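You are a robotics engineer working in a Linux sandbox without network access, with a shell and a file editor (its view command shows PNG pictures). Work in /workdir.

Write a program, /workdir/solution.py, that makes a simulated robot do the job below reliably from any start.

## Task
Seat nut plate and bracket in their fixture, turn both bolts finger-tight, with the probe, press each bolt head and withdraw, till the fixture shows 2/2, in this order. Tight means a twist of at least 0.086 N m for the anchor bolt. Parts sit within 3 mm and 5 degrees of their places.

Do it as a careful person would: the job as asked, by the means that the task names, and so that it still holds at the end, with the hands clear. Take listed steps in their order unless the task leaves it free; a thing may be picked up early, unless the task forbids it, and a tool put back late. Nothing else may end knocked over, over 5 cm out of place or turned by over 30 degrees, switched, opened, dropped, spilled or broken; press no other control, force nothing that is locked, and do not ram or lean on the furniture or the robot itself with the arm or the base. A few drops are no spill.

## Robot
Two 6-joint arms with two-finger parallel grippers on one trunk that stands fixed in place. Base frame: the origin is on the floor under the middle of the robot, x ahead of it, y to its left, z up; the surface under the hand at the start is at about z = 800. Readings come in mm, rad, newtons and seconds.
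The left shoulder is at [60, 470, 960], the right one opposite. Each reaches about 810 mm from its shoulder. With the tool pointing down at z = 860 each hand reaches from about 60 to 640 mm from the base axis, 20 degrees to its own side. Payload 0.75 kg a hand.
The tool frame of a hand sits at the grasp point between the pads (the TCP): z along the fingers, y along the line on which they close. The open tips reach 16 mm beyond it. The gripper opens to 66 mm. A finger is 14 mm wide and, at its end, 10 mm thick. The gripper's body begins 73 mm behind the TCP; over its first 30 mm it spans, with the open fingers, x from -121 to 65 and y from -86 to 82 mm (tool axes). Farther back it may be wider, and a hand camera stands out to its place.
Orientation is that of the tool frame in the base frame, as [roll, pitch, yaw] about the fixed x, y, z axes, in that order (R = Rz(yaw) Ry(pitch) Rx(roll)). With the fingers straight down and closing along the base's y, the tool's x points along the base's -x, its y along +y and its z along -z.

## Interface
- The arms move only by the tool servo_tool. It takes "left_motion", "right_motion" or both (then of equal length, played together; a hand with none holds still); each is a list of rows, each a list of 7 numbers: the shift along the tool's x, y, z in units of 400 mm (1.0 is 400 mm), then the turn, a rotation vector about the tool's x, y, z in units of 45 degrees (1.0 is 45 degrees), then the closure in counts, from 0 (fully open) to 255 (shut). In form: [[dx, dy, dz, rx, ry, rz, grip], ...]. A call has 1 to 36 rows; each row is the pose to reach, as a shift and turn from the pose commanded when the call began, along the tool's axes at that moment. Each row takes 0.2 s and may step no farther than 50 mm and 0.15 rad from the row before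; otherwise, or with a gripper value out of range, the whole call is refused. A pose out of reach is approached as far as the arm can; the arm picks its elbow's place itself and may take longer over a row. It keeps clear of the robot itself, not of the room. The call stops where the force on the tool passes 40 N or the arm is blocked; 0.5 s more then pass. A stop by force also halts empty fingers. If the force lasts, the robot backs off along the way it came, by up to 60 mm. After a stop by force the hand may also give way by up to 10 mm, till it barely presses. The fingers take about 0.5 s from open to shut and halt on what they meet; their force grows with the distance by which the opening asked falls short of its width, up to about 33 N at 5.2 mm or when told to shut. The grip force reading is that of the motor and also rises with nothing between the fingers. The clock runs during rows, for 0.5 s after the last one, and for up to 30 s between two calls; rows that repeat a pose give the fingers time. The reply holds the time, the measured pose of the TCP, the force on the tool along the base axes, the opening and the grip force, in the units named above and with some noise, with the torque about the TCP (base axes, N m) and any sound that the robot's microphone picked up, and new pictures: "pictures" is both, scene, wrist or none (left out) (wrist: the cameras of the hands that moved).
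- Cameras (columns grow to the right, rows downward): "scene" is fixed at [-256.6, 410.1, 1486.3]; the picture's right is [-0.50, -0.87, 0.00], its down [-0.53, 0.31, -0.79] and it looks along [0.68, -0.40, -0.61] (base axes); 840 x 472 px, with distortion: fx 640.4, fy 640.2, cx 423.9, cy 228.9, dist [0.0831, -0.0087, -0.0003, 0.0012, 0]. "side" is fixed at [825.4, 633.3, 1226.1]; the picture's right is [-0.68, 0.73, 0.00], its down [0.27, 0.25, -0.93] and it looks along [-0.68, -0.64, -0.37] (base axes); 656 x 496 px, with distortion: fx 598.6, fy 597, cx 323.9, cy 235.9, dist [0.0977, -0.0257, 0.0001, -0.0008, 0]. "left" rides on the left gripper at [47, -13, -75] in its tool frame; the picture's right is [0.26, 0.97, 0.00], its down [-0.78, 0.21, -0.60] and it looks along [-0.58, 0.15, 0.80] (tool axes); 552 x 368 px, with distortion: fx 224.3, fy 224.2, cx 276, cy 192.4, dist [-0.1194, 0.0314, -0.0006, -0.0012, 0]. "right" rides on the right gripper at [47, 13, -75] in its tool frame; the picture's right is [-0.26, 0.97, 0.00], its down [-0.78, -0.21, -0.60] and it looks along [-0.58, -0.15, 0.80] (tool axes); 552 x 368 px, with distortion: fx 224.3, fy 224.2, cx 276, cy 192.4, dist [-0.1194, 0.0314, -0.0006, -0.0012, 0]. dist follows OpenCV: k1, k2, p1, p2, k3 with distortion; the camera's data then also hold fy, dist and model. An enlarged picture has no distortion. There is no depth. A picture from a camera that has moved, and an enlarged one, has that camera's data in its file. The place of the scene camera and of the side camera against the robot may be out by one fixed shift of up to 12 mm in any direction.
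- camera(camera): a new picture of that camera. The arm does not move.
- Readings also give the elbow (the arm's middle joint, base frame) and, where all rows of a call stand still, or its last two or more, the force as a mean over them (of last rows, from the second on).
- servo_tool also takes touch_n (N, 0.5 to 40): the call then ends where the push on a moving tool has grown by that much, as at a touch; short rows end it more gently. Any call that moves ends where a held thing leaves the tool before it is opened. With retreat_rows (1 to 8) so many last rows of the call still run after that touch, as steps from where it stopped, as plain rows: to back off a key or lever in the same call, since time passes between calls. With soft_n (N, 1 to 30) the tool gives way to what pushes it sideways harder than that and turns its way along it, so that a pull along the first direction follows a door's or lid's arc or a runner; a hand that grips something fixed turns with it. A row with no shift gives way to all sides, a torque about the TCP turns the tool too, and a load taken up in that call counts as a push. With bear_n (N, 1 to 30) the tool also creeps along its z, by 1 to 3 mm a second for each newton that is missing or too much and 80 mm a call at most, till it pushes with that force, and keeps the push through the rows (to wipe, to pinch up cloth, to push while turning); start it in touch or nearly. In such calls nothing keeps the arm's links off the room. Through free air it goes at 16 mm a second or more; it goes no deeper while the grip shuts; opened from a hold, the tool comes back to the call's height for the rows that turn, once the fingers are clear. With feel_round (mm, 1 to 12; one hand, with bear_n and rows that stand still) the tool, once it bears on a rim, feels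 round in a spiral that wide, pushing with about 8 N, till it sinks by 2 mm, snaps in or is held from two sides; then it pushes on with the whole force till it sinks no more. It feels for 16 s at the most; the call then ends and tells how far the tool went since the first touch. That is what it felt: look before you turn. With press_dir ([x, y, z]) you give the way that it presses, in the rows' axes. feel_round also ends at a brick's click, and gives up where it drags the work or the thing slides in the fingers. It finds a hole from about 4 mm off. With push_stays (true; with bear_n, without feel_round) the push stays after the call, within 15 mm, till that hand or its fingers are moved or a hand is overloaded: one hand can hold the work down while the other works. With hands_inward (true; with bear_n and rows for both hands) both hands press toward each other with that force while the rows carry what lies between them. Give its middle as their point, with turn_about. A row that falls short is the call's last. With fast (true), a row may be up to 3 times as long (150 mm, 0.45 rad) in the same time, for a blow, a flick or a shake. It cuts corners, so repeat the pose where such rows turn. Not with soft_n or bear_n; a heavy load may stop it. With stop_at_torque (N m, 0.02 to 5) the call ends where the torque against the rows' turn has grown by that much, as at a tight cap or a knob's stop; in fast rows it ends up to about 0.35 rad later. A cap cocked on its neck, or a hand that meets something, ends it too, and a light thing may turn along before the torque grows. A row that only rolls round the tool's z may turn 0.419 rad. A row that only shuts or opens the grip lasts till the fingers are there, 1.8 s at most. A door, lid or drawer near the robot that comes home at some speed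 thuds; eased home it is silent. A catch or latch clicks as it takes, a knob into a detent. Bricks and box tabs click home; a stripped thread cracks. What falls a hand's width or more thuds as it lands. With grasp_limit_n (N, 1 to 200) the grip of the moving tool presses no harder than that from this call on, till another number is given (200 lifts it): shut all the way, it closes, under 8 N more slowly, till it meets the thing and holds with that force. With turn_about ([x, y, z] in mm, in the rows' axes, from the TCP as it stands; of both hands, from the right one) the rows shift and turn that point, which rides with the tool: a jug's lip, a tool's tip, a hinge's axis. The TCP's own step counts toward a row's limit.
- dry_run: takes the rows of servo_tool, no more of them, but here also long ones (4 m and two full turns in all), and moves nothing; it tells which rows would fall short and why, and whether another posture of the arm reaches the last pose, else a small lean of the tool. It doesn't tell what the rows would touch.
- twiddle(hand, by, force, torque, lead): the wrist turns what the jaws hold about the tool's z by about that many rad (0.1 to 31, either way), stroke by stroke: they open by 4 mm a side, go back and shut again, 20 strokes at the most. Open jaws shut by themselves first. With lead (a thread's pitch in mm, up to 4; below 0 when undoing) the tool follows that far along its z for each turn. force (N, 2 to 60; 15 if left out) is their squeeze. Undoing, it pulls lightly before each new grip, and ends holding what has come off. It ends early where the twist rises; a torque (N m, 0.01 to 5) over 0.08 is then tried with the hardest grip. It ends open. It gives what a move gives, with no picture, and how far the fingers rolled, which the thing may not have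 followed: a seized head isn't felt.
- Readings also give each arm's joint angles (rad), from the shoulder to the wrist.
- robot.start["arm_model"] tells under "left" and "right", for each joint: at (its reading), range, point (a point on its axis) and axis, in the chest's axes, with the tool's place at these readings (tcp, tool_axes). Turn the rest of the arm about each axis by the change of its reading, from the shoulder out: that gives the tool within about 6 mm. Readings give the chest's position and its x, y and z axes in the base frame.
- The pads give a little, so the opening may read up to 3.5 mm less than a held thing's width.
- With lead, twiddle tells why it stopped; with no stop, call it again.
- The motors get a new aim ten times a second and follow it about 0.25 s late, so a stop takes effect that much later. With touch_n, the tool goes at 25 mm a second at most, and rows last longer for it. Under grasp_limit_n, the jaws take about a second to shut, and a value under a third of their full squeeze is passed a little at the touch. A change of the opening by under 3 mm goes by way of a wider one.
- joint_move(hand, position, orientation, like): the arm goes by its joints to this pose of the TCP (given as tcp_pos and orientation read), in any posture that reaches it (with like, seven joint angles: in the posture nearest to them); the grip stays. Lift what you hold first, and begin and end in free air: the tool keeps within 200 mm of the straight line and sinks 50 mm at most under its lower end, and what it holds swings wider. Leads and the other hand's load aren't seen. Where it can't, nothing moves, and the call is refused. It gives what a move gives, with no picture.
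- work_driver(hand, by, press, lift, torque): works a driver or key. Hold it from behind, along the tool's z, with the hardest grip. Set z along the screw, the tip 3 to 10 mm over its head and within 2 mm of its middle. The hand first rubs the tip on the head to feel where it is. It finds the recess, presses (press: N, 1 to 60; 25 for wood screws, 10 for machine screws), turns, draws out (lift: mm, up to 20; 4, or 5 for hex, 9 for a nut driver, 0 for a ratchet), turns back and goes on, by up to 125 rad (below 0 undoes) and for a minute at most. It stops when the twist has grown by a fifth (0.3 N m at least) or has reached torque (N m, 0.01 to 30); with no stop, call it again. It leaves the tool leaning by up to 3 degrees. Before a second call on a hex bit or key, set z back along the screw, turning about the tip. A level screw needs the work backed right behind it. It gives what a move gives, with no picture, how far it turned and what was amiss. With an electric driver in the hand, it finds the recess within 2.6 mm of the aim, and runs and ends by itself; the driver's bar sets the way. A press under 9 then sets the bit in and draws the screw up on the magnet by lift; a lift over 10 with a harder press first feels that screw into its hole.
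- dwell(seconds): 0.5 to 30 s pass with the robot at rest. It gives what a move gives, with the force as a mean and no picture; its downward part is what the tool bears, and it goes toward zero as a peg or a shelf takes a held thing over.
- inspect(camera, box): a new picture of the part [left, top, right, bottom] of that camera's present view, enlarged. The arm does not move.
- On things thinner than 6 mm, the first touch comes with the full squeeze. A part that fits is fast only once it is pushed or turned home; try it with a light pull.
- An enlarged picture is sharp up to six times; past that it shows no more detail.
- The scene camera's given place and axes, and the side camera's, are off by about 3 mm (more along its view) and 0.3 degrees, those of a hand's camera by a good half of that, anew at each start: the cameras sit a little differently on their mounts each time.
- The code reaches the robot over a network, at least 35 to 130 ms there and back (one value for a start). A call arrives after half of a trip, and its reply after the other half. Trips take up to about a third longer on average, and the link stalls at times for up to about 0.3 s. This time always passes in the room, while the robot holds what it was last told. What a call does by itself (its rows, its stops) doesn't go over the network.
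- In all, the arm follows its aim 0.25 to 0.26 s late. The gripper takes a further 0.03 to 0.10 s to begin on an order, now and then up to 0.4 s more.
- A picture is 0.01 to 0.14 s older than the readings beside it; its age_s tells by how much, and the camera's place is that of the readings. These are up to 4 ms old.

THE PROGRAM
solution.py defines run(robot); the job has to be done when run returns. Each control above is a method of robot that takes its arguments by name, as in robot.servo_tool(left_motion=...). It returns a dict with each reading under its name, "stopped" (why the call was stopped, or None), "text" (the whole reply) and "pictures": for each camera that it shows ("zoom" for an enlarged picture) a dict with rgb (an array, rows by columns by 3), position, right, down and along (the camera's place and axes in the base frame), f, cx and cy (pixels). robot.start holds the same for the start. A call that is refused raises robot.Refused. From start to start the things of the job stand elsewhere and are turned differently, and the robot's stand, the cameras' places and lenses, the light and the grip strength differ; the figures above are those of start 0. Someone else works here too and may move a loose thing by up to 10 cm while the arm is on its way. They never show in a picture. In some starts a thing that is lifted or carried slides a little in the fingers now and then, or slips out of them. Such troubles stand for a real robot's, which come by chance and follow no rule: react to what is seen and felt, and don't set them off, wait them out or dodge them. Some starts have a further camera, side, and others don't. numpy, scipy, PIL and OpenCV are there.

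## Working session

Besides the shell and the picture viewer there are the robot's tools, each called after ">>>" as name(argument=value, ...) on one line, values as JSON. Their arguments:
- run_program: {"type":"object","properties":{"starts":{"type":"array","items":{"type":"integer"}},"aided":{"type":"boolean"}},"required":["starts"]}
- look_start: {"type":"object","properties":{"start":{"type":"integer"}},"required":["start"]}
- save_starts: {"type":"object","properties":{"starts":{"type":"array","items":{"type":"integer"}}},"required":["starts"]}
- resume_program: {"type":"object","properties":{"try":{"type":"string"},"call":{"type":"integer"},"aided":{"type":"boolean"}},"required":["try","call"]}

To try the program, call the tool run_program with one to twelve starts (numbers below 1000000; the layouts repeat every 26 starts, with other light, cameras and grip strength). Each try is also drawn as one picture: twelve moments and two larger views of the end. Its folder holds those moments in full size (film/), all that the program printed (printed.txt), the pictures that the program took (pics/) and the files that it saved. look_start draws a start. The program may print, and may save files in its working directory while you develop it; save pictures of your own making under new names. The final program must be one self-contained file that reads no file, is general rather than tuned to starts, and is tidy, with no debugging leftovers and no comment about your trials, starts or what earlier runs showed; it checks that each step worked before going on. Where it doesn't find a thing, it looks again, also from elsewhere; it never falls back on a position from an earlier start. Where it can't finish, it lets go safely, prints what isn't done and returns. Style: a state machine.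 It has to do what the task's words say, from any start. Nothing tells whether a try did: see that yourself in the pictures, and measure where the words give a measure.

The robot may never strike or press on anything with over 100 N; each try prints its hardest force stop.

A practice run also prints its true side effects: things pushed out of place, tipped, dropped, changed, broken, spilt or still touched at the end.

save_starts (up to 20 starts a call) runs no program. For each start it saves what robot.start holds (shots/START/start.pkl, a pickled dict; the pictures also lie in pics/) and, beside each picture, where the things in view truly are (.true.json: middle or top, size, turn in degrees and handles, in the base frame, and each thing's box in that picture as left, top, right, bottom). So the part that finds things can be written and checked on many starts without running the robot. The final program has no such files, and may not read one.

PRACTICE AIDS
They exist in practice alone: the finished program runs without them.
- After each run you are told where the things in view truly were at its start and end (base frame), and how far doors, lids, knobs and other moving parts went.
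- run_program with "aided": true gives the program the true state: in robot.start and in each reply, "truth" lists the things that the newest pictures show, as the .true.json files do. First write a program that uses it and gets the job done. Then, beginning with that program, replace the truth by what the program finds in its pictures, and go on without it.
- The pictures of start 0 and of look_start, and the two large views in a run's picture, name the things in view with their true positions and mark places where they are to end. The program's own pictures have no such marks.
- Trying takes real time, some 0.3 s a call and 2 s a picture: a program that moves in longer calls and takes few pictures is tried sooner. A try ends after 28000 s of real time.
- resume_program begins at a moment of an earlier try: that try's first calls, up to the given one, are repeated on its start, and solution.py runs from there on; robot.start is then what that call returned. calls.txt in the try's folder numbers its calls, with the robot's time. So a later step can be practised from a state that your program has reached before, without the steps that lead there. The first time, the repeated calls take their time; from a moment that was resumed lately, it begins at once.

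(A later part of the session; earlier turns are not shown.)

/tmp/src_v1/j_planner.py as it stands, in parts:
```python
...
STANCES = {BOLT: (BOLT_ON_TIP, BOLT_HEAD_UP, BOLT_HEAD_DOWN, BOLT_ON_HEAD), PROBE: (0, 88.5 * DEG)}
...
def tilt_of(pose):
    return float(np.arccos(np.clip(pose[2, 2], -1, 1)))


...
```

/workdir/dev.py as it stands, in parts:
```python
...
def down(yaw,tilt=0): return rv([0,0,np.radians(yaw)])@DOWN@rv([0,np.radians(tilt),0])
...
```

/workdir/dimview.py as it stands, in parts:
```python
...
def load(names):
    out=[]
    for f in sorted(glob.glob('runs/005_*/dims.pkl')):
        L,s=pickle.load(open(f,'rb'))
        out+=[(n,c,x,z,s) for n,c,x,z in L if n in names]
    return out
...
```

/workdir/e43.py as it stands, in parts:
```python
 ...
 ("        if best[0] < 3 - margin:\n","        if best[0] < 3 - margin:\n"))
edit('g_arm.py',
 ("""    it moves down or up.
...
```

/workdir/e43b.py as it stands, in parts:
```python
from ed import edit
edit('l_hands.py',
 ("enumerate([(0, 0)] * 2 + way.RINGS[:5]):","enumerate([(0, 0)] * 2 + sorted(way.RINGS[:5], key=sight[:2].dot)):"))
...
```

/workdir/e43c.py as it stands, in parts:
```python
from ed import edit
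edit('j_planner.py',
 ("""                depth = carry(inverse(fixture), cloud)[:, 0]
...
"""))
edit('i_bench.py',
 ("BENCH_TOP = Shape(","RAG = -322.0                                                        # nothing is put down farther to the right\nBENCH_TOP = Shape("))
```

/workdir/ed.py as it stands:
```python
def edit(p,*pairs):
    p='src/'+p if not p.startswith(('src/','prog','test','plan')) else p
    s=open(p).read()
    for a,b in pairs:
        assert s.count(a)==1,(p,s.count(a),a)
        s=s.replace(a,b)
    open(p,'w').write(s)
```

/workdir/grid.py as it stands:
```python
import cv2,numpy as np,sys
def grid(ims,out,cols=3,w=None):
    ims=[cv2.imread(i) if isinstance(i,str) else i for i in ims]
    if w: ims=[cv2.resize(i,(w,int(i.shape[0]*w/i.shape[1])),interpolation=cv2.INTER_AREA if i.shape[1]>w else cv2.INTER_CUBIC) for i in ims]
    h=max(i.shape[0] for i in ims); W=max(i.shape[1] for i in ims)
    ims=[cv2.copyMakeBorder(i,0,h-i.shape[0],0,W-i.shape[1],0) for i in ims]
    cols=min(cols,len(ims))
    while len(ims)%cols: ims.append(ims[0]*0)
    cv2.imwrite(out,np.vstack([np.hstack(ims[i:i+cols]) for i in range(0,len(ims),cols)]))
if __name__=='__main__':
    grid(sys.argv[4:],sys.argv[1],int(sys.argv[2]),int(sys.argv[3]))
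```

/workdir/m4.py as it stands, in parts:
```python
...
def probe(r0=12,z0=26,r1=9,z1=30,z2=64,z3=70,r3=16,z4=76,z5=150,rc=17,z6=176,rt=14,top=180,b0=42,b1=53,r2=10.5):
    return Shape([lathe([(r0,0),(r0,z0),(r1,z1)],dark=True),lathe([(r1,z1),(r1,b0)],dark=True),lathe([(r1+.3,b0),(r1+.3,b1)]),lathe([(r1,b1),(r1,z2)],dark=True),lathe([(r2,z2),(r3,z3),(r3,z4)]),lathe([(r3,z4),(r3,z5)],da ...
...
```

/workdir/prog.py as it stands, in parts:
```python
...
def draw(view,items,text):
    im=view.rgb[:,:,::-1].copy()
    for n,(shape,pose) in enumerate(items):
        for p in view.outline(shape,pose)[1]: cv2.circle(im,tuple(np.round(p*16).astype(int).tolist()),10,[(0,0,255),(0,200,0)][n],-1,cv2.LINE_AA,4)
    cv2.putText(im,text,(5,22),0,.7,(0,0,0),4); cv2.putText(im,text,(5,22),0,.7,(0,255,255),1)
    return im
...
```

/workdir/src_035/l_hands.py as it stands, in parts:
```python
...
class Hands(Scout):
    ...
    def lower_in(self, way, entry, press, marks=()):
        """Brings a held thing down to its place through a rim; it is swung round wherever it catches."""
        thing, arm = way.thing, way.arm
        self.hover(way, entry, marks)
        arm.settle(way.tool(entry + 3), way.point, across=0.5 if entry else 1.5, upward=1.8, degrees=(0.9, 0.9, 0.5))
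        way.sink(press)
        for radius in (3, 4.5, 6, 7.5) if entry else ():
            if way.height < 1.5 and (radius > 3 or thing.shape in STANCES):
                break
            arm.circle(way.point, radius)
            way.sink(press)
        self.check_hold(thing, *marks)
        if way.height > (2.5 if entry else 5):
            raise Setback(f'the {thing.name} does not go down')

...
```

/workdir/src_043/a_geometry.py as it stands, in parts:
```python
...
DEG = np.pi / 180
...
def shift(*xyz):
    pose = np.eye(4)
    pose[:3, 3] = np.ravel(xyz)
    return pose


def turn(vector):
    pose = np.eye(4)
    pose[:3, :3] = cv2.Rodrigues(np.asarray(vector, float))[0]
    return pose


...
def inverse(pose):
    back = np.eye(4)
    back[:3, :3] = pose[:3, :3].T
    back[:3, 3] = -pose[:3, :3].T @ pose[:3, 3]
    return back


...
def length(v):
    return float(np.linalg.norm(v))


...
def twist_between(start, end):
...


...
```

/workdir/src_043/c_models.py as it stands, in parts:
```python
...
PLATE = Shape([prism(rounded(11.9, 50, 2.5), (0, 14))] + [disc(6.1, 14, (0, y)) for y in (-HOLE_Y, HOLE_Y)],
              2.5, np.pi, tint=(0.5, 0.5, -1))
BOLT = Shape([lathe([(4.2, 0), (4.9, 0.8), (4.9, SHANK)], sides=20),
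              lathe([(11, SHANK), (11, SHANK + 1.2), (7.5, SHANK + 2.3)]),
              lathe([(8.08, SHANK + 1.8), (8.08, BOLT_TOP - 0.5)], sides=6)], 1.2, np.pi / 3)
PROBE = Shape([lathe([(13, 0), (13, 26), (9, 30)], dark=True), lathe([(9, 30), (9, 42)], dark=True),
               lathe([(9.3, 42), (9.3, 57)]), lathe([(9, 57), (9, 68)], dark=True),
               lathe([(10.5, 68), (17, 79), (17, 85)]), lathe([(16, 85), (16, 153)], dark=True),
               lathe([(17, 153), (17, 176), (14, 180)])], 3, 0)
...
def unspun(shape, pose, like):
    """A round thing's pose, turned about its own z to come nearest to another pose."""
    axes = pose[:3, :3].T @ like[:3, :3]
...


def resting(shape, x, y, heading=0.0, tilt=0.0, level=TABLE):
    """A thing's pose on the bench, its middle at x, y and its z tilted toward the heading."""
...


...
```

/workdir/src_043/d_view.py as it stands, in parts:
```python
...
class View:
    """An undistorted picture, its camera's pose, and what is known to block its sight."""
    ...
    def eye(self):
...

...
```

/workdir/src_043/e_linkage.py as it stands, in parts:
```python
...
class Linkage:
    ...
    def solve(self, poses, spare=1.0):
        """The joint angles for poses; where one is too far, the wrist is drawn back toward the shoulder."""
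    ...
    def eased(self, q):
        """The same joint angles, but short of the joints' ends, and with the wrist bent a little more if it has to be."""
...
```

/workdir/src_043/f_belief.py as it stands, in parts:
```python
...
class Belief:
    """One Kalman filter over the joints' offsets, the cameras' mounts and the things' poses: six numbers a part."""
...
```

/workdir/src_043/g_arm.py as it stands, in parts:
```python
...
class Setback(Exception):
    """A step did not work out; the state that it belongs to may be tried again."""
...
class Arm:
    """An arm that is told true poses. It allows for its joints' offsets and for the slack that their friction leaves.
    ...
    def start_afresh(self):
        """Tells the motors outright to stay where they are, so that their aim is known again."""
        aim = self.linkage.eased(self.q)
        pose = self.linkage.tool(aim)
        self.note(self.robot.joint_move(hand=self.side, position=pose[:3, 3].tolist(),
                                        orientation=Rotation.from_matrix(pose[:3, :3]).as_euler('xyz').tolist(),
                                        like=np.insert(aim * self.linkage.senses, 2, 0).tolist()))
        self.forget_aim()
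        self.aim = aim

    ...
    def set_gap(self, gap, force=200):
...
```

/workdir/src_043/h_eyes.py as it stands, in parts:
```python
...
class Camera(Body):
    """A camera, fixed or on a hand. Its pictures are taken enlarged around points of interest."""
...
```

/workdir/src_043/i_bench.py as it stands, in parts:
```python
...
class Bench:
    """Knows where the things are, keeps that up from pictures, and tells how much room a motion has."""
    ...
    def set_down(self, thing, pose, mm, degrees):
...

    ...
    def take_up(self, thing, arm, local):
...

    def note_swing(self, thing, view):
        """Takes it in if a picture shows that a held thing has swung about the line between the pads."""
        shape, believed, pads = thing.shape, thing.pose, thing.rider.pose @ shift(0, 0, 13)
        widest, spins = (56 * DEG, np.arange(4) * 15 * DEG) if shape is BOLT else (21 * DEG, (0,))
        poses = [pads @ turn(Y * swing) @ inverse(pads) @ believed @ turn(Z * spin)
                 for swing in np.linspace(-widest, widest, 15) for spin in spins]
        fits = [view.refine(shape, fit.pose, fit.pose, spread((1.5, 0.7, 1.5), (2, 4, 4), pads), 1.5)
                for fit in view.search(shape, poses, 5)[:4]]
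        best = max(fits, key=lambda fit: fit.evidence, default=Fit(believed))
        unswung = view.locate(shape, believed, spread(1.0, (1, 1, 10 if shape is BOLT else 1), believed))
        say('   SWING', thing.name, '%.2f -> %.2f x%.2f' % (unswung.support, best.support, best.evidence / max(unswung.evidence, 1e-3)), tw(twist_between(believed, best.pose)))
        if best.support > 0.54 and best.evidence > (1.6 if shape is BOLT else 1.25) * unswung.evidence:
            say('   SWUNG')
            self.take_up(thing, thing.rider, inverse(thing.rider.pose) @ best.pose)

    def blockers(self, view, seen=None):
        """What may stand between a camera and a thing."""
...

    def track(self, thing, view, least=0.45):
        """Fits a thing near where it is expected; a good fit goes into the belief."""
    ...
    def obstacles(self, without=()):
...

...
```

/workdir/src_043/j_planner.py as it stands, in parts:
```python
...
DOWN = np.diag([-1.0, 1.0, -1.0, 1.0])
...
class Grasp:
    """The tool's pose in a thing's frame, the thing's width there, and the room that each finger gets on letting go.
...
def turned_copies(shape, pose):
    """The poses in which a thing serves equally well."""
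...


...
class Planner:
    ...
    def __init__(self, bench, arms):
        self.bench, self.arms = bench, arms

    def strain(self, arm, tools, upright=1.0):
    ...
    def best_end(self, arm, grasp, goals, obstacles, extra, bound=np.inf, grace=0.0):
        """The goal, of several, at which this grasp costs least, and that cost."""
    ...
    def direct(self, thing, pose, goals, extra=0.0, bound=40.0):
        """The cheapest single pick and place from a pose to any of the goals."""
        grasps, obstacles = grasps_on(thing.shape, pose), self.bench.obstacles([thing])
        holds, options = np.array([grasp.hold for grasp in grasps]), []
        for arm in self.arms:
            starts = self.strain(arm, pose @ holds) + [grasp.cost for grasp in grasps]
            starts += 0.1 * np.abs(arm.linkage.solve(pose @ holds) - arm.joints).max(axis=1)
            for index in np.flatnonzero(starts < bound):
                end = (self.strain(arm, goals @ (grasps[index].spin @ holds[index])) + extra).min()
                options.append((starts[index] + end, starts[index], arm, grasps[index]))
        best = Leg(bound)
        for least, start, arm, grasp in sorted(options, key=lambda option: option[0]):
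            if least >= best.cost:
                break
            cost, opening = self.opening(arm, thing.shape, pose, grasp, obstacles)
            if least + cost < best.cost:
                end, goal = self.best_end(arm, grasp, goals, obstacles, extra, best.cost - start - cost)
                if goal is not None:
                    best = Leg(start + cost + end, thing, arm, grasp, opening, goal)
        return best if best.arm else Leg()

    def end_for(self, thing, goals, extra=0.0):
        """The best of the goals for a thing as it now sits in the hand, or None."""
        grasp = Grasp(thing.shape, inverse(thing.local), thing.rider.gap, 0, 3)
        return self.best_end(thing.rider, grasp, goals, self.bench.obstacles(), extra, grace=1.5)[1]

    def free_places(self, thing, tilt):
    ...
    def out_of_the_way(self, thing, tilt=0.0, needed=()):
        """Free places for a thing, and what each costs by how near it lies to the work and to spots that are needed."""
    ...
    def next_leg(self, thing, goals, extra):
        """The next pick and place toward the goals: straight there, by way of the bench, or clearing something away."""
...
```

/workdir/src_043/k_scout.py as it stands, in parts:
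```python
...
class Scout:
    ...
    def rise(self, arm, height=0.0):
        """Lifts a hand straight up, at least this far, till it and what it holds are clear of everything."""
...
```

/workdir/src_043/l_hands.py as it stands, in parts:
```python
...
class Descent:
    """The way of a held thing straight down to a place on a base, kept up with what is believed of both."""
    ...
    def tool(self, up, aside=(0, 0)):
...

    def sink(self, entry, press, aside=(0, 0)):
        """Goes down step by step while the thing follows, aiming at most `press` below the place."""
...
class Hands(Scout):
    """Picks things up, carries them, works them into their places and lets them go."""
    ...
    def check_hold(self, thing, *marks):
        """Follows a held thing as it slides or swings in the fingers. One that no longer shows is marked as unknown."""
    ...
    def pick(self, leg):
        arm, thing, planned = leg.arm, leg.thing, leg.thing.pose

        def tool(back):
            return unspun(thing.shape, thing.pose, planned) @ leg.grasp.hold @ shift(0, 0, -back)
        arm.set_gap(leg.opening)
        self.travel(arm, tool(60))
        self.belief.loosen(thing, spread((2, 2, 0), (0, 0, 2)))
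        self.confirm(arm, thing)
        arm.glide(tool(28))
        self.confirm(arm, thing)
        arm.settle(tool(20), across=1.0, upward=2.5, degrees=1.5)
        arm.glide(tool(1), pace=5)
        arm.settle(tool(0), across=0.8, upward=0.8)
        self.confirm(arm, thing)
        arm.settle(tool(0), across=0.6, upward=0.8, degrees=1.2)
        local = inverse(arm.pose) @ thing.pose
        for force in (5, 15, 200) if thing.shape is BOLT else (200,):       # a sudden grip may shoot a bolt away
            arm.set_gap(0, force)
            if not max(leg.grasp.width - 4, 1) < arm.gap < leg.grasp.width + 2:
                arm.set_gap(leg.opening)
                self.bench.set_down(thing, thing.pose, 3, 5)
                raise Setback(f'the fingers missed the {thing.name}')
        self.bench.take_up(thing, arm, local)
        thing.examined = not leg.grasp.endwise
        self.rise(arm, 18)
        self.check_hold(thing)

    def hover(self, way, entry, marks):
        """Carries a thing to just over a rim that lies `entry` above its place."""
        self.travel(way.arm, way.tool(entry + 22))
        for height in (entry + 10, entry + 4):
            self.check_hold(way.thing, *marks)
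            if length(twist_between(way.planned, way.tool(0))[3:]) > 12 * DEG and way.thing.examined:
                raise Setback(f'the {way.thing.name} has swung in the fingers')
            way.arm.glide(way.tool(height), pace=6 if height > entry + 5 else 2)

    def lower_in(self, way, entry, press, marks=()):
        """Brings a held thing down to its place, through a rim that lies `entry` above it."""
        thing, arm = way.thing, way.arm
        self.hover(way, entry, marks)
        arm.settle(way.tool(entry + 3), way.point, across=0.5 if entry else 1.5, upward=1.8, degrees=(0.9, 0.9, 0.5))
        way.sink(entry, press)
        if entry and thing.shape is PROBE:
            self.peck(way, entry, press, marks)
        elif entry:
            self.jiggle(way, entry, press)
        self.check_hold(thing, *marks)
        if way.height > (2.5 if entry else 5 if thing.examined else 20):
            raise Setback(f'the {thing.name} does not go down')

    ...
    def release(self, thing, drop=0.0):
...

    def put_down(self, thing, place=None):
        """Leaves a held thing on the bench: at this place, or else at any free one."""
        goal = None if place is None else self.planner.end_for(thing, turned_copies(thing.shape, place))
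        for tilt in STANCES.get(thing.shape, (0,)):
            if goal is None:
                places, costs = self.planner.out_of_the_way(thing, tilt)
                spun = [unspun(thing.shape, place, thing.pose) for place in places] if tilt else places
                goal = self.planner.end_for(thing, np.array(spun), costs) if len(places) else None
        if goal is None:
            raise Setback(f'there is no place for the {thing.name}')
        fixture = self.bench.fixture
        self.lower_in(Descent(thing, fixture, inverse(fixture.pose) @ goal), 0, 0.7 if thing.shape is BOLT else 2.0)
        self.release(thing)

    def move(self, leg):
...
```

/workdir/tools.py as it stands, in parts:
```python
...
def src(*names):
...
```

```bash
cd /workdir; cat > e44.py <<'E'
from ed import edit
edit('i_bench.py',
 ('''        """Takes it in if a picture shows that a held thing has swung about the line between the pads."""
''','''        """Takes it in if a picture shows that a held thing has swung about the line between the pads, or slid down."""
'''),
 ("""        widest, spins = (56 * DEG, np.arange(4) * 15 * DEG) if shape is BOLT else (21 * DEG, (0,))
        poses = [pads @ turn(Y * swing) @ inverse(pads) @ believed @ turn(Z * spin)
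                 for swing in np.linspace(-widest, widest, 15) for spin in spins]
""","""        widest = (56 if shape is BOLT else 21) * DEG
        slips = {BOLT: [turn(Z * spin * DEG) for spin in range(0, 60, 15)],
                 PROBE: [shift(0, 0, -slide) for slide in range(0, 36, 5)]}.get(shape, [np.eye(4)])
        poses = [pads @ turn(Y * swing) @ inverse(pads) @ believed @ slip for swing in np.linspace(-widest, widest, 15) for slip in slips]
"""))
edit('j_planner.py',
 ("""        self.bench, self.arms = bench, arms
""","""        self.bench, self.arms, self.misses = bench, arms, []        # the tool's poses at which the fingers got no hold
"""),
 ("""            starts += 0.1 * np.abs(arm.linkage.solve(pose @ holds) - arm.joints).max(axis=1)
""","""            starts += 0.1 * np.abs(arm.linkage.solve(pose @ holds) - arm.joints).max(axis=1)
            starts += sum(2.5 * (np.abs((pose @ holds - miss) / (1, 1, 1, 60)).max(axis=(1, 2)) < 0.1) for miss in self.misses)
"""),
 ('''    def end_for(self, thing, goals, extra=0.0):
        """The best of the goals for a thing as it now sits in the hand, or None."""
        grasp = Grasp(thing.shape, inverse(thing.local), thing.rider.gap, 0, 3)
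        return self.best_end(thing.rider, grasp, goals, self.bench.obstacles(), extra, grace=1.5)[1]
''','''    def end_for(self, thing, goals, extra=0.0, grace=1.5):
        """The best of the goals for a thing as it now sits in the hand, sparing the wrist wide swings; or None."""
        arm = thing.rider
        grasp = Grasp(thing.shape, inverse(thing.local), arm.gap, 0, 3)
        swings = np.abs(arm.linkage.solve(goals @ grasp.spin @ grasp.hold) - arm.joints) @ (0, 0, 0, 1, 1, 0.3)
        return self.best_end(arm, grasp, goals, self.bench.obstacles(), extra + swings, grace=grace)[1]
'''))
edit('l_hands.py',
 ("""                arm.set_gap(leg.opening)
                self.bench.set_down(thing, thing.pose, 3, 5)
""","""                arm.set_gap(leg.opening)
                self.planner.misses.append(tool(0))
                self.bench.set_down(thing, thing.pose, 3, 5)
"""),
 ("""        if way.height > (2.5 if entry else 5 if thing.examined else 20):
""","""        if way.height > (2.5 if entry else 5):
"""),
 ("""            if length(twist_between(way.planned, way.tool(0))[3:]) > 12 * DEG and way.thing.examined:
""","""            if length(twist_between(way.planned, way.tool(0))[3:]) > 12 * DEG and way.thing.examined:
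"""),
 ('''    def put_down(self, thing, place=None):
        """Leaves a held thing on the bench: at this place, or else at any free one."""
        goal = None if place is None else self.planner.end_for(thing, turned_copies(thing.shape, place))
        for tilt in STANCES.get(thing.shape, (0,)):
            if goal is None:
                places, costs = self.planner.out_of_the_way(thing, tilt)
                spun = [unspun(thing.shape, place, thing.pose) for place in places] if tilt else places
                goal = self.planner.end_for(thing, np.array(spun), costs) if len(places) else None
        if goal is None:
            raise Setback(f'there is no place for the {thing.name}')
        fixture = self.bench.fixture
        self.lower_in(Descent(thing, fixture, inverse(fixture.pose) @ goal), 0, 0.7 if thing.shape is BOLT else 2.0)
        self.release(thing)
''','''    def place_for(self, thing, wanted):
        """Where a held thing can be left on the bench: at the wanted place, or else at any free one."""
        for grace in (3, 8):
            goal = None if wanted is None else self.planner.end_for(thing, turned_copies(thing.shape, wanted), grace=grace)
            for tilt in STANCES.get(thing.shape, (0,)):
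                places, costs = self.planner.out_of_the_way(thing, tilt) if goal is None else ((), ())
                if len(places):
                    spun = [unspun(thing.shape, place, thing.pose) for place in places] if tilt else places
                    goal = self.planner.end_for(thing, np.array(spun), costs, grace)
            if goal is not None:
                return goal
        raise Setback(f'there is no place for the {thing.name}')

    def put_down(self, thing, place=None):
        """Leaves a held thing on the bench. If it is not known how it sits in the fingers, it is lowered till it is borne."""
        fixture = self.bench.fixture
        way = Descent(thing, fixture, inverse(fixture.pose) @ self.place_for(thing, place))
        try:
            if thing.examined:
                self.lower_in(way, 0, 0.7 if thing.shape is BOLT else 2.0)
            else:
                self.hover(way, 4 + thing.shape.radius / 4, ())
                way.sink(0, 1 + thing.shape.radius / 10)
        finally:
            thing.examined = False
        self.release(thing)
'''))
edit('g_arm.py',
 ("""        aim = self.linkage.eased(self.q)
""","""        aim = self.linkage.eased(self.q + self.edges.mean(axis=0) * (0, 1, 1, 0, 0, 0))
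"""))
E
python e44.py; cat > t6.py <<'E'
import json,pickle,cv2
from tools import src
def say(*a): print(*a)
exec(src(*'abcdefghij'))
def tw(t): return np.r_[t[:3],t[3:]/DEG].round(2)
np.set_printoptions(precision=2,suppress=True)
class R: pass
d='runs/043_start129/pics/'
j0=json.load(open(d+'000_left.json')); print({k:v for k,v in j0.items() if k!='rgb'})
for n in (479,480,485):
    j=json.load(open(d+f'{n}_zoom.json')); j['rgb']=cv2.imread(d+f'{n}_zoom.png')[:,:,::-1]
    r=R(); r.start=pickle.load(open('shots/25/start.pkl','rb')); be=Belief(); b=Bench(be); arm=Arm(r,'left',be); cam=Camera(r,'left',be,arm)
    v=View(j); v.source=cam; tool=v.camera@inverse(cam.local); arm.q=arm.linkage.solve(tool); arm.gap=33.2
    b.take_up(b.probe,arm,inverse(shift(0,0,151)@DOWN)); v.blockers=b.blockers(v,b.probe)
    for k in range(2):
        b.note_swing(b.probe,v); print(n,b.track(b.probe,v),inverse(b.probe.local)[:3,3],tilt_of(b.probe.pose)/DEG)
E
python t6.py
```

```text
{'position': [249.7, 283.4, 1251.8], 'right': [-0.2565, 0.9665, 0.0087], 'down': [0.7808, 0.2019, 0.5912], 'along': [0.5696, 0.1584, -0.8065], 'f': 224.3, 'cx': 276.0, 'cy': 192.4, 'fy': 224.2, 'dist': [-0.1194, 0.0314, -0.0006, -0.0012, 0], 'model': 'radial', 'age_s': 0.029}
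   SWING probe 0.20 -> 0.39 x24213.44 [-17.07  58.95 -23.92  18.56   3.    -0.24]
479 False [  0.   0. 151.] 2.6083364777645333
   SWING probe 0.20 -> 0.39 x24213.44 [-17.07  58.95 -23.92  18.56   3.    -0.24]
479 False [  0.   0. 151.] 2.6083364777645333
   SWING probe 0.15 -> 0.30 x674.62 [-16.65  44.87   1.86  16.39   3.67  -3.68]
480 False [  0.   0. 151.] 2.6131144959820922
   SWING probe 0.15 -> 0.30 x674.62 [-16.65  44.87   1.86  16.39   3.67  -3.68]
480 False [  0.   0. 151.] 2.6131144959820922
   SWING probe 0.20 -> 0.36 x17673.24 [-18.04  58.53 -23.09  18.41   3.13  -0.25]
485 False [  0.   0. 151.] 2.8261105501167343
   SWING probe 0.20 -> 0.36 x17673.24 [-18.04  58.53 -23.09  18.41   3.13  -0.25]
485 False [  0.   0. 151.] 2.8261105501167343
```

```bash
cd /workdir; cat >> t6.py <<'E'
    from tools import draw
    print({k:v for k,v in j.items() if k!='rgb'}); print(tool); print(arm.pose)
    cv2.imwrite(f'v/t{n}.png',draw(v,[(PROBE,b.probe.pose)]))
E
python t6.py | tail -12; ls runs/043_start129/pics | wc -l;  ls runs/043_start129/pics | tail -30 | tr '\n' ' '
```

```text
485 False [  0.   0. 151.] 2.8261105501167343
   SWING probe 0.20 -> 0.36 x17673.24 [-18.04  58.53 -23.09  18.41   3.13  -0.25]
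485 False [  0.   0. 151.] 2.8261105501167343
{'position': [364.5, 69.7, 923.2], 'right': [-0.9137, -0.4056, 0.0276], 'down': [-0.2992, 0.7169, 0.6297], 'along': [-0.2753, 0.567, -0.7763], 'f': 210.5, 'cx': 290.3, 'cy': 204.3, 'age_s': 0.034}
[[  0.16  -0.99  -0.04 342.06]
 [ -0.99  -0.16   0.03 115.61]
 [ -0.03   0.04  -1.   850.75]
 [  0.     0.     0.     1.  ]]
[[  0.16  -0.99  -0.04 342.06]
 [ -0.99  -0.16   0.03 115.61]
 [ -0.03   0.04  -1.   850.75]
 [  0.     0.     0.     1.  ]]
402
646_zoom.json 646_zoom.png 657_zoom.json 657_zoom.png 658_zoom.json 658_zoom.png 663_zoom.json 663_zoom.png 664_zoom.json 664_zoom.png 672_zoom.json 672_zoom.png 673_zoom.json 673_zoom.png 675_zoom.json 675_zoom.png 676_zoom.json 676_zoom.png 685_zoom.json 685_zoom.png 686_zoom.json 686_zoom.png 703_zoom.json 703_zoom.png 704_zoom.json 704_zoom.png 710_zoom.json 710_zoom.png 711_zoom.json 711_zoom.png 
```

View /workdir/v/t479.png

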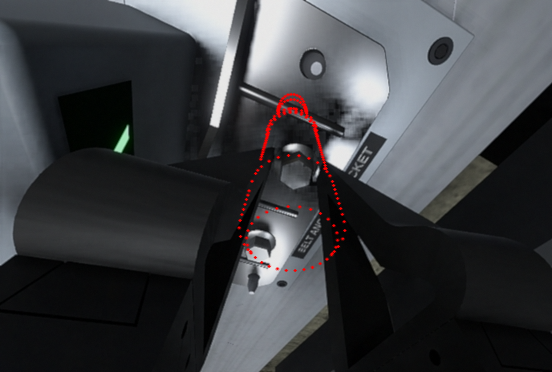

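```bash
cd /workdir; ls runs/043_start129/pics | grep -E "^5[0-4].*png" | tr '\n' ' '; python - <<'E'
import json,glob
for f in sorted(glob.glob('/workdir/runs/043_start129/pics/5[0-4]*json')): print(f[-13:],json.load(open(f))['position'])
E
```

```text
502_zoom.png 504_zoom.png 513_zoom.png 522_zoom.png 523_zoom.png 526_zoom.png 527_zoom.png 528_zoom.png 502_zoom.json [422.9, 550.8, 1082.6]
504_zoom.json [421.9, 548.7, 1051.7]
513_zoom.json [422.5, 547.4, 1025.7]
522_zoom.json [423.4, 547.8, 1044.2]
523_zoom.json [423.4, 547.9, 1044.5]
526_zoom.json [306.9, 194.3, 1097.8]
527_zoom.json [306.9, 194.3, 1097.6]
528_zoom.json [306.8, 194.4, 1097.3]
```

```bash
cd /workdir; sed -i 's/for n in (479,480,485)/for n in (522,523,527,528)/; /print({k:v for k,v in j.items/d' t6.py; python t6.py; python grid.py v/a.png 2 600 v/t522.png v/t527.png
```

```text
{'position': [249.7, 283.4, 1251.8], 'right': [-0.2565, 0.9665, 0.0087], 'down': [0.7808, 0.2019, 0.5912], 'along': [0.5696, 0.1584, -0.8065], 'f': 224.3, 'cx': 276.0, 'cy': 192.4, 'fy': 224.2, 'dist': [-0.1194, 0.0314, -0.0006, -0.0012, 0], 'model': 'radial', 'age_s': 0.029}
   SWING probe 0.40 -> 0.73 x4.77 [ -4.5    0.9  -17.21  -0.03  -0.17  -0.85]
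   SWUNG
522 True [  4.51  -1.07 168.28] 1.8076996554692402
   SWING probe 0.73 -> 0.73 x1.00 [ 0.01  0.03 -0.08  0.    0.01 -0.19]
522 True [  4.51  -1.06 168.28] 1.8072050637922872
   SWING probe 0.43 -> 0.75 x3.69 [ -4.6    0.77 -17.14  -0.05  -0.16  -0.55]
   SWUNG
523 True [  4.58  -1.01 168.24] 1.7723337274963282
   SWING probe 0.76 -> 0.76 x1.01 [ 0.06  0.08 -0.12  0.02 -0.01 -0.2 ]
523 True [  4.58  -1.   168.24] 1.7724372090987572
   SWING probe 0.31 -> 0.66 x35.39 [ -2.99   4.13 -21.64  -0.04  -0.01  -1.02]
   SWUNG
527 True [  4.43  -0.99 172.75] 2.1224046313110234
   SWING probe 0.65 -> 0.65 x1.00 [ 0.01  0.11 -0.14  0.03  0.03 -0.68]
527 True [  4.43  -0.98 172.75] 2.1208721208419754
   SWING probe 0.35 -> 0.69 x7.77 [ -3.04   3.94 -21.65  -0.1   -0.01  -0.94]
   SWUNG
528 True [  4.3   -0.97 172.79] 2.195892461899111
   SWING probe 0.68 -> 0.67 x0.99 [-0.02  0.    0.03 -0.01  0.   -0.3 ]
528 True [  4.31  -0.96 172.79] 2.1945370919609313
```

View /workdir/v/a.png

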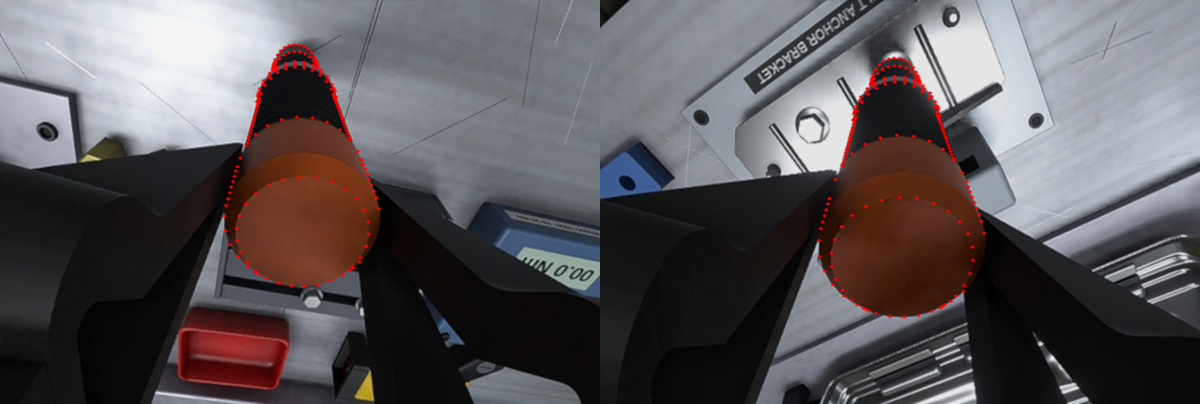

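```bash
cd /workdir; python - <<'E'
from ed import edit
edit('l_hands.py',
 ("""        self.rise(arm, 18)
        self.check_hold(thing)
""","""        self.rise(arm, 18)
        self.check_hold(thing)
        self.rise(arm)
"""))
E
cat > t7.py <<'E'
from pt5 import *
exec(src(*'kl'))
np.set_printoptions(precision=2)
b,P,t,goals,extra=load('runs/043_start119/leg087.pkl',15)
t0=time.time(); leg=P.next_leg(t,goals,extra); a=leg.arm; print(leg.cost,leg.grasp.hold[:3,3],leg.goal[:3,3],time.time()-t0)
H=Hands.__new__(Hands); H.planner=P; H.bench=b
for dz in (0,-1.5,-3,-5):
    hold=shift(0.2,0,dz)@leg.grasp.hold
    a.q=a.linkage.solve(shift(0,0,18)@resting(PLATE,466,160,1.6)@hold)-a.offsets; a.gap=23.6
    b.take_up(t,a,inverse(hold)); t0=time.time()
    print(dz,P.end_for(t,turned_copies(PLATE,leg.goal)) is not None,H.place_for(t,leg.goal)[:3,3],H.place_for(t,None)[:3,3],time.time()-t0)
E
python t7.py
```

```text
6.655890241748213 [-0.    3.07 19.27] [286.29  18.28 800.  ] 7.525244235992432
0 True [286.29  18.28 800.  ] [359.56 177.7  800.  ] 0.7676792144775391
-1.5 True [286.29  18.28 800.  ] [359.56 177.7  800.  ] 0.8872580528259277
-3 False [286.29  18.28 800.  ] [359.56 177.7  800.  ] 0.7446610927581787
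-5 False [286.29  18.28 800.  ] [359.56 177.7  800.  ] 2.3248252868652344
```

```bash
cd /workdir; ls; wc -l src/*; cat final.py
```

```text
an1.py
an2.py
cov2.py
cover.py
dev.py
dimfit.py
dimview.py
e43.py
e43b.py
e43c.py
e44.py
ed.py
final.py
grid.py
hy.py
hy2.py
log.txt
m1.py
m10.py
m2.py
m3.py
m4.py
m5.py
m6.py
m7.py
m8.py
m9.py
mk.py
mkstate.py
mont.py
pics
piv2.py
pivtest.py
plantest.py
prog.py
pt2.py
pt3.py
pt4.py
pt5.py
pt6.py
rakeplan.py
reach.py
runs
scantest.py
shots
sm.py
solution.py
src
src_035
src_036
src_037
src_041
src_042
src_043
start0
state.py
summ.py
t1.py
t2.py
t3.py
t4.py
t5.py
t6.py
t7.py
test1.py
test10.py
test11.py
test12.py
test13.py
test2.py
test3.py
test4.py
test5.py
test6.py
test7.py
test8.py
test9.py
tools.py
v
    87 src/a_geometry.py
   113 src/b_shapes.py
    97 src/c_models.py
   233 src/d_view.py
    61 src/e_linkage.py
    75 src/f_belief.py
   220 src/g_arm.py
    59 src/h_eyes.py
   187 src/i_bench.py
   370 src/j_planner.py
   289 src/k_scout.py
   290 src/l_hands.py
   285 src/m_job.py
  2366 total
"""Builds the tidy program from src/."""
import re,sys,ast
from tools import src
HEAD='''"""Seats a nut plate and a bracket in their fixture, turns in two bolts, and has them checked with a probe.

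The things are found by fitting their outlines in the pictures of the hands' cameras. One Kalman filter holds their
poses together with the errors of the arms and the cameras, a planner picks the grips and the ways, and the state
machine `Job`, at the end of this file, does and checks one step after the other.
"""
'''
out=[]
for line in src().split('\n'):
    s=line.strip()
    if s.startswith("say('SETBACK'"): out.append(line[:len(line)-len(s)]+"print(f'Setback in {state.__name__}: {trouble}')"); continue
    if s.startswith(('say(','EXAMINED(','cv2.imwrite(')): continue
    out.append(line.replace('except Stopped as stop:','except Stopped:'))
text=HEAD+'\n'.join(out).rstrip('\n')+'\n'
ast.parse(text)
for w in ('say(','SPY','TRUTH','tw(','imwrite','truth','open('): assert not re.search(r'(?<![a-z_])'+re.escape(w),text),w
open(sys.argv[1] if len(sys.argv)>1 else 'solution.py','w').write(text)
L=text.split('\n'); print(len(L),'lines; over 120:',sum(len(l)>120 for l in L),'over 130:',sum(len(l)>130 for l in L),'max',max(map(len,L)))
```

```bash
cd /workdir; python final.py /tmp/tidy.py; cat src/a_geometry.py src/b_shapes.py src/c_models.py
```

```text
2354 lines; over 120: 89 over 130: 20 max 151
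import collections
import contextlib
import itertools

import cv2
import numpy as np
from scipy.spatial import ConvexHull
from scipy.spatial.transform import Rotation

DEG = np.pi / 180
X, Y, Z = np.eye(3)


# ---------------------------------------------------------------- geometry (mm, rad, 4 x 4 poses)

def shift(*xyz):
    pose = np.eye(4)
    pose[:3, 3] = np.ravel(xyz)
    return pose


def turn(vector):
    pose = np.eye(4)
    pose[:3, :3] = cv2.Rodrigues(np.asarray(vector, float))[0]
    return pose


def frame(origin, x, y, z):
    pose = shift(origin)
    pose[:3, :3] = np.column_stack([x, y, z])
    return pose


def inverse(pose):
    back = np.eye(4)
    back[:3, :3] = pose[:3, :3].T
    back[:3, 3] = -pose[:3, :3].T @ pose[:3, 3]
    return back


def carry(pose, points):
    return np.asarray(points, float) @ pose[:3, :3].T + pose[:3, 3]


def unit(v):
    return v / np.maximum(np.linalg.norm(v, axis=-1, keepdims=True), 1e-9)


def length(v):
    return float(np.linalg.norm(v))


def rotation_vector(pose):
    return Rotation.from_matrix(pose[:3, :3]).as_rotvec()


def nudged(pose, twist):
    """The pose, shifted by twist[:3] and turned about its own origin by twist[3:], both in the outer axes."""
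    moved = turn(twist[3:]) @ pose
    moved[:3, 3] = pose[:3, 3] + twist[:3]
    return moved


def twist_between(start, end):
    return np.r_[end[:3, 3] - start[:3, 3], rotation_vector(end @ inverse(start))]


def cross_matrix(v):
    return np.array([[0, -v[2], v[1]], [v[2], 0, -v[0]], [-v[1], v[0], 0]])


def lever(arm):
    """Maps a twist about one point to the same motion about a point that lies `arm` from it."""
    matrix = np.eye(6)
    matrix[:3, 3:] = -cross_matrix(arm)
    return matrix


def spread(mm, degrees, axes=np.eye(4)):
    """The covariance of a twist, from its standard deviations along and about the axes of a pose."""
    sigma = np.r_[np.broadcast_to(mm, 3), np.broadcast_to(degrees, 3) * DEG]
    scaled = np.kron(np.eye(2), axes[:3, :3]) * sigma
    return scaled @ scaled.T


def wrapped(angle, period=2 * np.pi):
    return (angle + period / 2) % period - period / 2


# ---------------------------------------------------------------- shapes made of convex solids

class Solid:
    """A convex solid. A dark one is darker than what surrounds it; a flat mark has no sides."""

    def __init__(self, corners, dark=False, mark=False, creases=True):
        self.corners = np.asarray(corners, float)
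        self.low, self.high = self.corners.min(axis=0), self.corners.max(axis=0)
        self.dark, self.mark, self.creases = dark, mark, creases
        self.hull = ConvexHull(self.corners)
        self.planes = np.unique(self.hull.equations.round(5), axis=0)

    def distance(self, points):
        """A lower bound of each point's distance from the solid; below 0 inside it."""
        return (points @ self.planes[:, :3].T + self.planes[:, 3]).max(axis=1)

    def hides(self, eye, points, margin=-0.15):
        at_eye = self.planes[:, :3] @ eye + self.planes[:, 3] - margin
        at_point = points @ self.planes[:, :3].T + self.planes[:, 3] - margin
        with np.errstate(divide='ignore', invalid='ignore'):
            share = at_eye / (at_eye - at_point)
        enters = np.where((at_eye > 0) & (at_point <= 0), share, 0).max(axis=1)
        leaves = np.where((at_eye <= 0) & (at_point > 0), share, 1).min(axis=1)
        return (enters < leaves) & ~((at_eye > 0) & (at_point > 0)).any(axis=1)

    def edge_samples(self, step):
        """Rows of point, tangent, the two faces' normals, length, is a crease, is dark."""
        rows, normals = [], self.hull.equations[:, :3]
        for face, others in enumerate(self.hull.neighbors):
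            for other in others[others > face]:
                bend = normals[face] @ normals[other]
                a, b = self.corners[np.intersect1d(self.hull.simplices[face], self.hull.simplices[other])]
                if bend > 0.9998 or length(b - a) < 0.3:
                    continue
                count = max(1, round(length(b - a) / step))
                for share in (np.arange(count) + 0.5) / count:
                    rows.append(np.r_[a + share * (b - a), unit(b - a), normals[face], normals[other],
                                      length(b - a) / count, self.creases and bend < 0.8, self.dark])
        return np.array(rows)


def box(x, y, z, **kind):
    return Solid(list(itertools.product(sorted(x), sorted(y), sorted(z))), **kind)


def prism(outline, z, **kind):
    return Solid([(x, y, level) for x, y in outline for level in z], **kind)


def lathe(profile, at=(0, 0), sides=28, **kind):
    """A solid of revolution from (radius, height) pairs."""
    angles = np.arange(sides) * 2 * np.pi / sides
    return Solid([(at[0] + r * np.cos(a), at[1] + r * np.sin(a), z) for r, z in profile for a in angles], **kind)


def disc(radius, z, at=(0, 0), **kind):
    return lathe([(radius, z - 0.05), (radius, z + 0.05)], at, sides=16, mark=True, **kind)


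def rounded(half_x, half_y, radius):
    arc = np.linspace(0, np.pi / 2, 4)
    return [(sx * (half_x - radius + radius * np.cos(a)), sy * (half_y - radius + radius * np.sin(a)))
            for sx in (-1, 1) for sy in (-1, 1) for a in arc]


class Shape:
    """A rigid thing, with samples along its edges. It looks the same after each `period` about its z; 0: at any turn.

    A coloured one has a tint: weights for red, green and blue that tell it from grey.
    """

    def __init__(self, solids, step, period=2 * np.pi, tint=None):
        self.solids = [solid for solid in solids if not solid.mark]
        self.corners = np.vstack([solid.corners for solid in self.solids])
        self.low, self.high = self.corners.min(axis=0), self.corners.max(axis=0)
        self.middle, self.radius = (self.low + self.high) / 2, length(self.high - self.low) / 2
        self.period, self.tint, self.grain = period, tint, float(np.clip(self.radius / 35, 0.6, 2))
        kept = []
        for solid in solids:
            rows = solid.edge_samples(step)
            point, first, second = rows[:, :3], rows[:, 6:9], rows[:, 9:12]
            others = [other for other in self.solids if other is not solid]
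            if solid.mark:
                rows = rows[~self.covers(others, point + 0.3 * (first + second))]
            elif others:
                a, b, both = (self.covers(others, point + 0.2 * v) for v in (first - second, second - first, first + second))
                rows = rows[~((a | b) & ~both | a & b)]
            kept.append(rows)
        self.edges = np.vstack(kept)
        self.cloud = self.edges[np.unique(np.round(self.edges[:, :3] / 7), axis=0, return_index=True)[1], :3]

    @staticmethod
    def covers(solids, points):
        return np.any([solid.distance(points) < 0 for solid in solids], axis=0)

    def hides(self, eye, points, margin=-0.15):
        return np.any([solid.hides(eye, points, margin) for solid in self.solids], axis=0)

    def distance(self, points):
        return np.min([solid.distance(points) for solid in self.solids], axis=0)

    def visible_edges(self, eye):
        """Points, tangents, outward directions, lengths and darkness of the edges that face the eye."""
        edges = self.edges
        sight = eye - edges[:, :3]
        first, second = (edges[:, 6:9] * sight).sum(axis=1) > 0, (edges[:, 9:12] * sight).sum(axis=1) > 0
        outline = first != second
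        keep = outline | first & second & (edges[:, 13] > 0)
        keep[keep] = ~self.hides(eye, edges[keep, :3])
        edges = edges[keep]
        return edges[:, :3], edges[:, 3:6], edges[:, 6:9] + edges[:, 9:12], edges[:, 12], edges[:, 14] * outline[keep]


# ---------------------------------------------------------------- the things of the job, each standing on z = 0

TABLE = 800.0
DECK, REST = 12.0, 26.0                         # heights of the fixture's plate and of the bracket's rests
NEST_X, HOLE_Y = -17.8, 30.0                    # the two bolt holes, on the fixture
PINS, PIN_HEIGHT = ((-25.9, 70.0), (-7.9, -70.0)), 16.8
BRACKET_X, SHEET = -10.8, 2.2                   # the seated bracket's origin, and its thickness
SHANK, BOLT_TOP, PITCH = 16.0, 26.0, 1.5
BOLT_STARTED, BOLT_HOME = 24.0, 14.0            # height of a bolt's tip as it stands in its nut, and when it is tight
PROBE_CAP, SOCKET = 168.0, 5.5                  # the middle of the probe's cap, and how far its end goes over a head
HOLDER_FLOOR, HOLDER_RIM = 7.8, 58.3
SCREEN = ((38.8, 50.0, 82.4), (38.8, -50.0, 82.4), (38.8, -50.0, 60.5), (38.8, 50.0, 60.5))


def fixture_shape(loaded=False):
    solids = [box((-67.3, 67.3), (-105, 105), (0, DECK)), box((38.8, 66), (-59.3, 59.3), (DECK, 87)),
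              box((-61.4, -50.5), (-55, 55), (DECK - 0.05, DECK + 0.05), dark=True, mark=True),
              box((38.75, 38.85), (-50, 50), (60.5, 82.4), dark=True, mark=True)]
    black = dict(dark=True, creases=False)
    for side, pin in zip((1, -1), PINS):
        solids += [lathe([(4, REST), (4, REST + 11), (1.8, REST + PIN_HEIGHT)], pin, 16)]
        solids += [lathe([(5, DECK), (5, DECK + 1)], (x, side * 95.2), 16, **black) for x in (-57.6, 57.6)]
        if not loaded:
            solids += [lathe([(10.8, DECK), (10.8, REST - 0.4)], pin, dark=True),
                       box((NEST_X - 16.7, NEST_X + 16.7), (side * 50.9, side * 55.7), (DECK, 18.8), **black)]
            solids += [box((NEST_X + k * 12.9, NEST_X + k * 16.7), (side * 34.4, side * 50.9), (DECK, 18.8), **black)
                       for k in (1, -1)]
    return Shape(solids, 3)


def bracket_shape():
    half = [(-31, 73), (-19, 85), (28, 85), (31, 82)]
    solids = [prism(half + [(x, -y) for x, y in half], (0, SHEET))]
    solids += [Solid([(x, side * y, z) for x in (28, 31) for side in (1, -1) for y, z in outline])
               for outline in (((80, SHEET), (80, 13.6), (40, 19.7)), ((40, 19.69), (24, 37.8)))]
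    solids += [disc(6.3, SHEET, (NEST_X - BRACKET_X, y)) for y in (-HOLE_Y, HOLE_Y)]
    solids += [disc(4.8, SHEET, (x - BRACKET_X, y)) for x, y in PINS]
    solids += [box((-21, 28), (y - 1.9, y + 1.9), (SHEET - 0.05, SHEET + 0.05), mark=True) for y in (-52.2, 0, 52.2)]
    solids += [Solid([(x + e, y, 24.4 + z) for e in (-0.05, 0.05) for y, z in rounded(13, 5.4, 4.5)], mark=True)
               for x in (28, 31)]
    return Shape(solids, 3)


def finger_shape(gap, whole=False):
    """Both fingers, in the tool's frame: their tapering ends, or the whole of them."""
    levels = [((8.7, -1.3), (0, 1.7), 15.5), ((18.8, -19.4), (5, 24.4), -36)]
    levels += [((28, -28), (5, 25.7), -50), ((28, -28), (5, 25.7), -70)] if whole else []
    return Shape([Solid([(x, side * (gap / 2 + y), z) for xs, ys, z in levels for x in xs for y in ys],
                        dark=True, creases=False) for side in (1, -1)], 30 if whole else 1.5)


FIXTURE, LOADED_FIXTURE, BRACKET = fixture_shape(), fixture_shape(loaded=True), bracket_shape()
PLATE = Shape([prism(rounded(11.9, 50, 2.5), (0, 14))] + [disc(6.1, 14, (0, y)) for y in (-HOLE_Y, HOLE_Y)],
              2.5, np.pi, tint=(0.5, 0.5, -1))
BOLT = Shape([lathe([(4.2, 0), (4.9, 0.8), (4.9, SHANK)], sides=20),
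              lathe([(11, SHANK), (11, SHANK + 1.2), (7.5, SHANK + 2.3)]),
              lathe([(8.08, SHANK + 1.8), (8.08, BOLT_TOP - 0.5)], sides=6)], 1.2, np.pi / 3)
PROBE = Shape([lathe([(13, 0), (13, 26), (9, 30)], dark=True), lathe([(9, 30), (9, 42)], dark=True),
               lathe([(9.3, 42), (9.3, 57)]), lathe([(9, 57), (9, 68)], dark=True),
               lathe([(10.5, 68), (17, 79), (17, 85)]), lathe([(16, 85), (16, 153)], dark=True),
               lathe([(17, 153), (17, 176), (14, 180)])], 3, 0)
HOLDER = Shape([box((-35, 35), (-35, 35), (0, HOLDER_FLOOR), dark=True), lathe([(21.1, HOLDER_FLOOR), (21.1, HOLDER_RIM)]),
                disc(17.3, HOLDER_RIM), box((-33.3, -23.1), (-20, 20), (7.75, 7.85), mark=True)], 3)
BLOCK = Shape([prism(rounded(16, 40, 3), (0, 21.8))] + [disc(5.8, 21.8, (0, y), dark=True) for y in (-22, 22)],
              2.5, np.pi, tint=(-1, 0, 1))

# the tilts at which the round things can rest
BOLT_ON_TIP, BOLT_HEAD_UP, BOLT_HEAD_DOWN, BOLT_ON_HEAD = np.array([0, 66, 112, 180]) * DEG
STANCES = {BOLT: (BOLT_ON_TIP, BOLT_HEAD_UP, BOLT_HEAD_DOWN, BOLT_ON_HEAD), PROBE: (0, 88.5 * DEG)}


def unspun(shape, pose, like):
    """A round thing's pose, turned about its own z to come nearest to another pose."""
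    axes = pose[:3, :3].T @ like[:3, :3]
    return pose @ turn(Z * np.arctan2(axes[1, 0] - axes[0, 1], axes[0, 0] + axes[1, 1])) if shape in STANCES else pose


def resting(shape, x, y, heading=0.0, tilt=0.0, level=TABLE):
    """A thing's pose on the bench, its middle at x, y and its z tilted toward the heading."""
    pose = turn(Z * heading) @ turn(Y * tilt)
    middle = carry(pose, shape.middle)
    return shift(x - middle[0], y - middle[1], level - carry(pose, shape.corners)[:, 2].min()) @ pose


def tilt_of(pose):
    return float(np.arccos(np.clip(pose[2, 2], -1, 1)))


def nearest_stance(pose):
    return min(STANCES[BOLT], key=lambda tilt: abs(tilt - tilt_of(pose)))


def heading_of(pose):
    """Where a tilted thing's z points, or an upright one's x."""
    return float(np.arctan2(*pose[1::-1, 2 if 20 * DEG < tilt_of(pose) < 160 * DEG else 0]))
```

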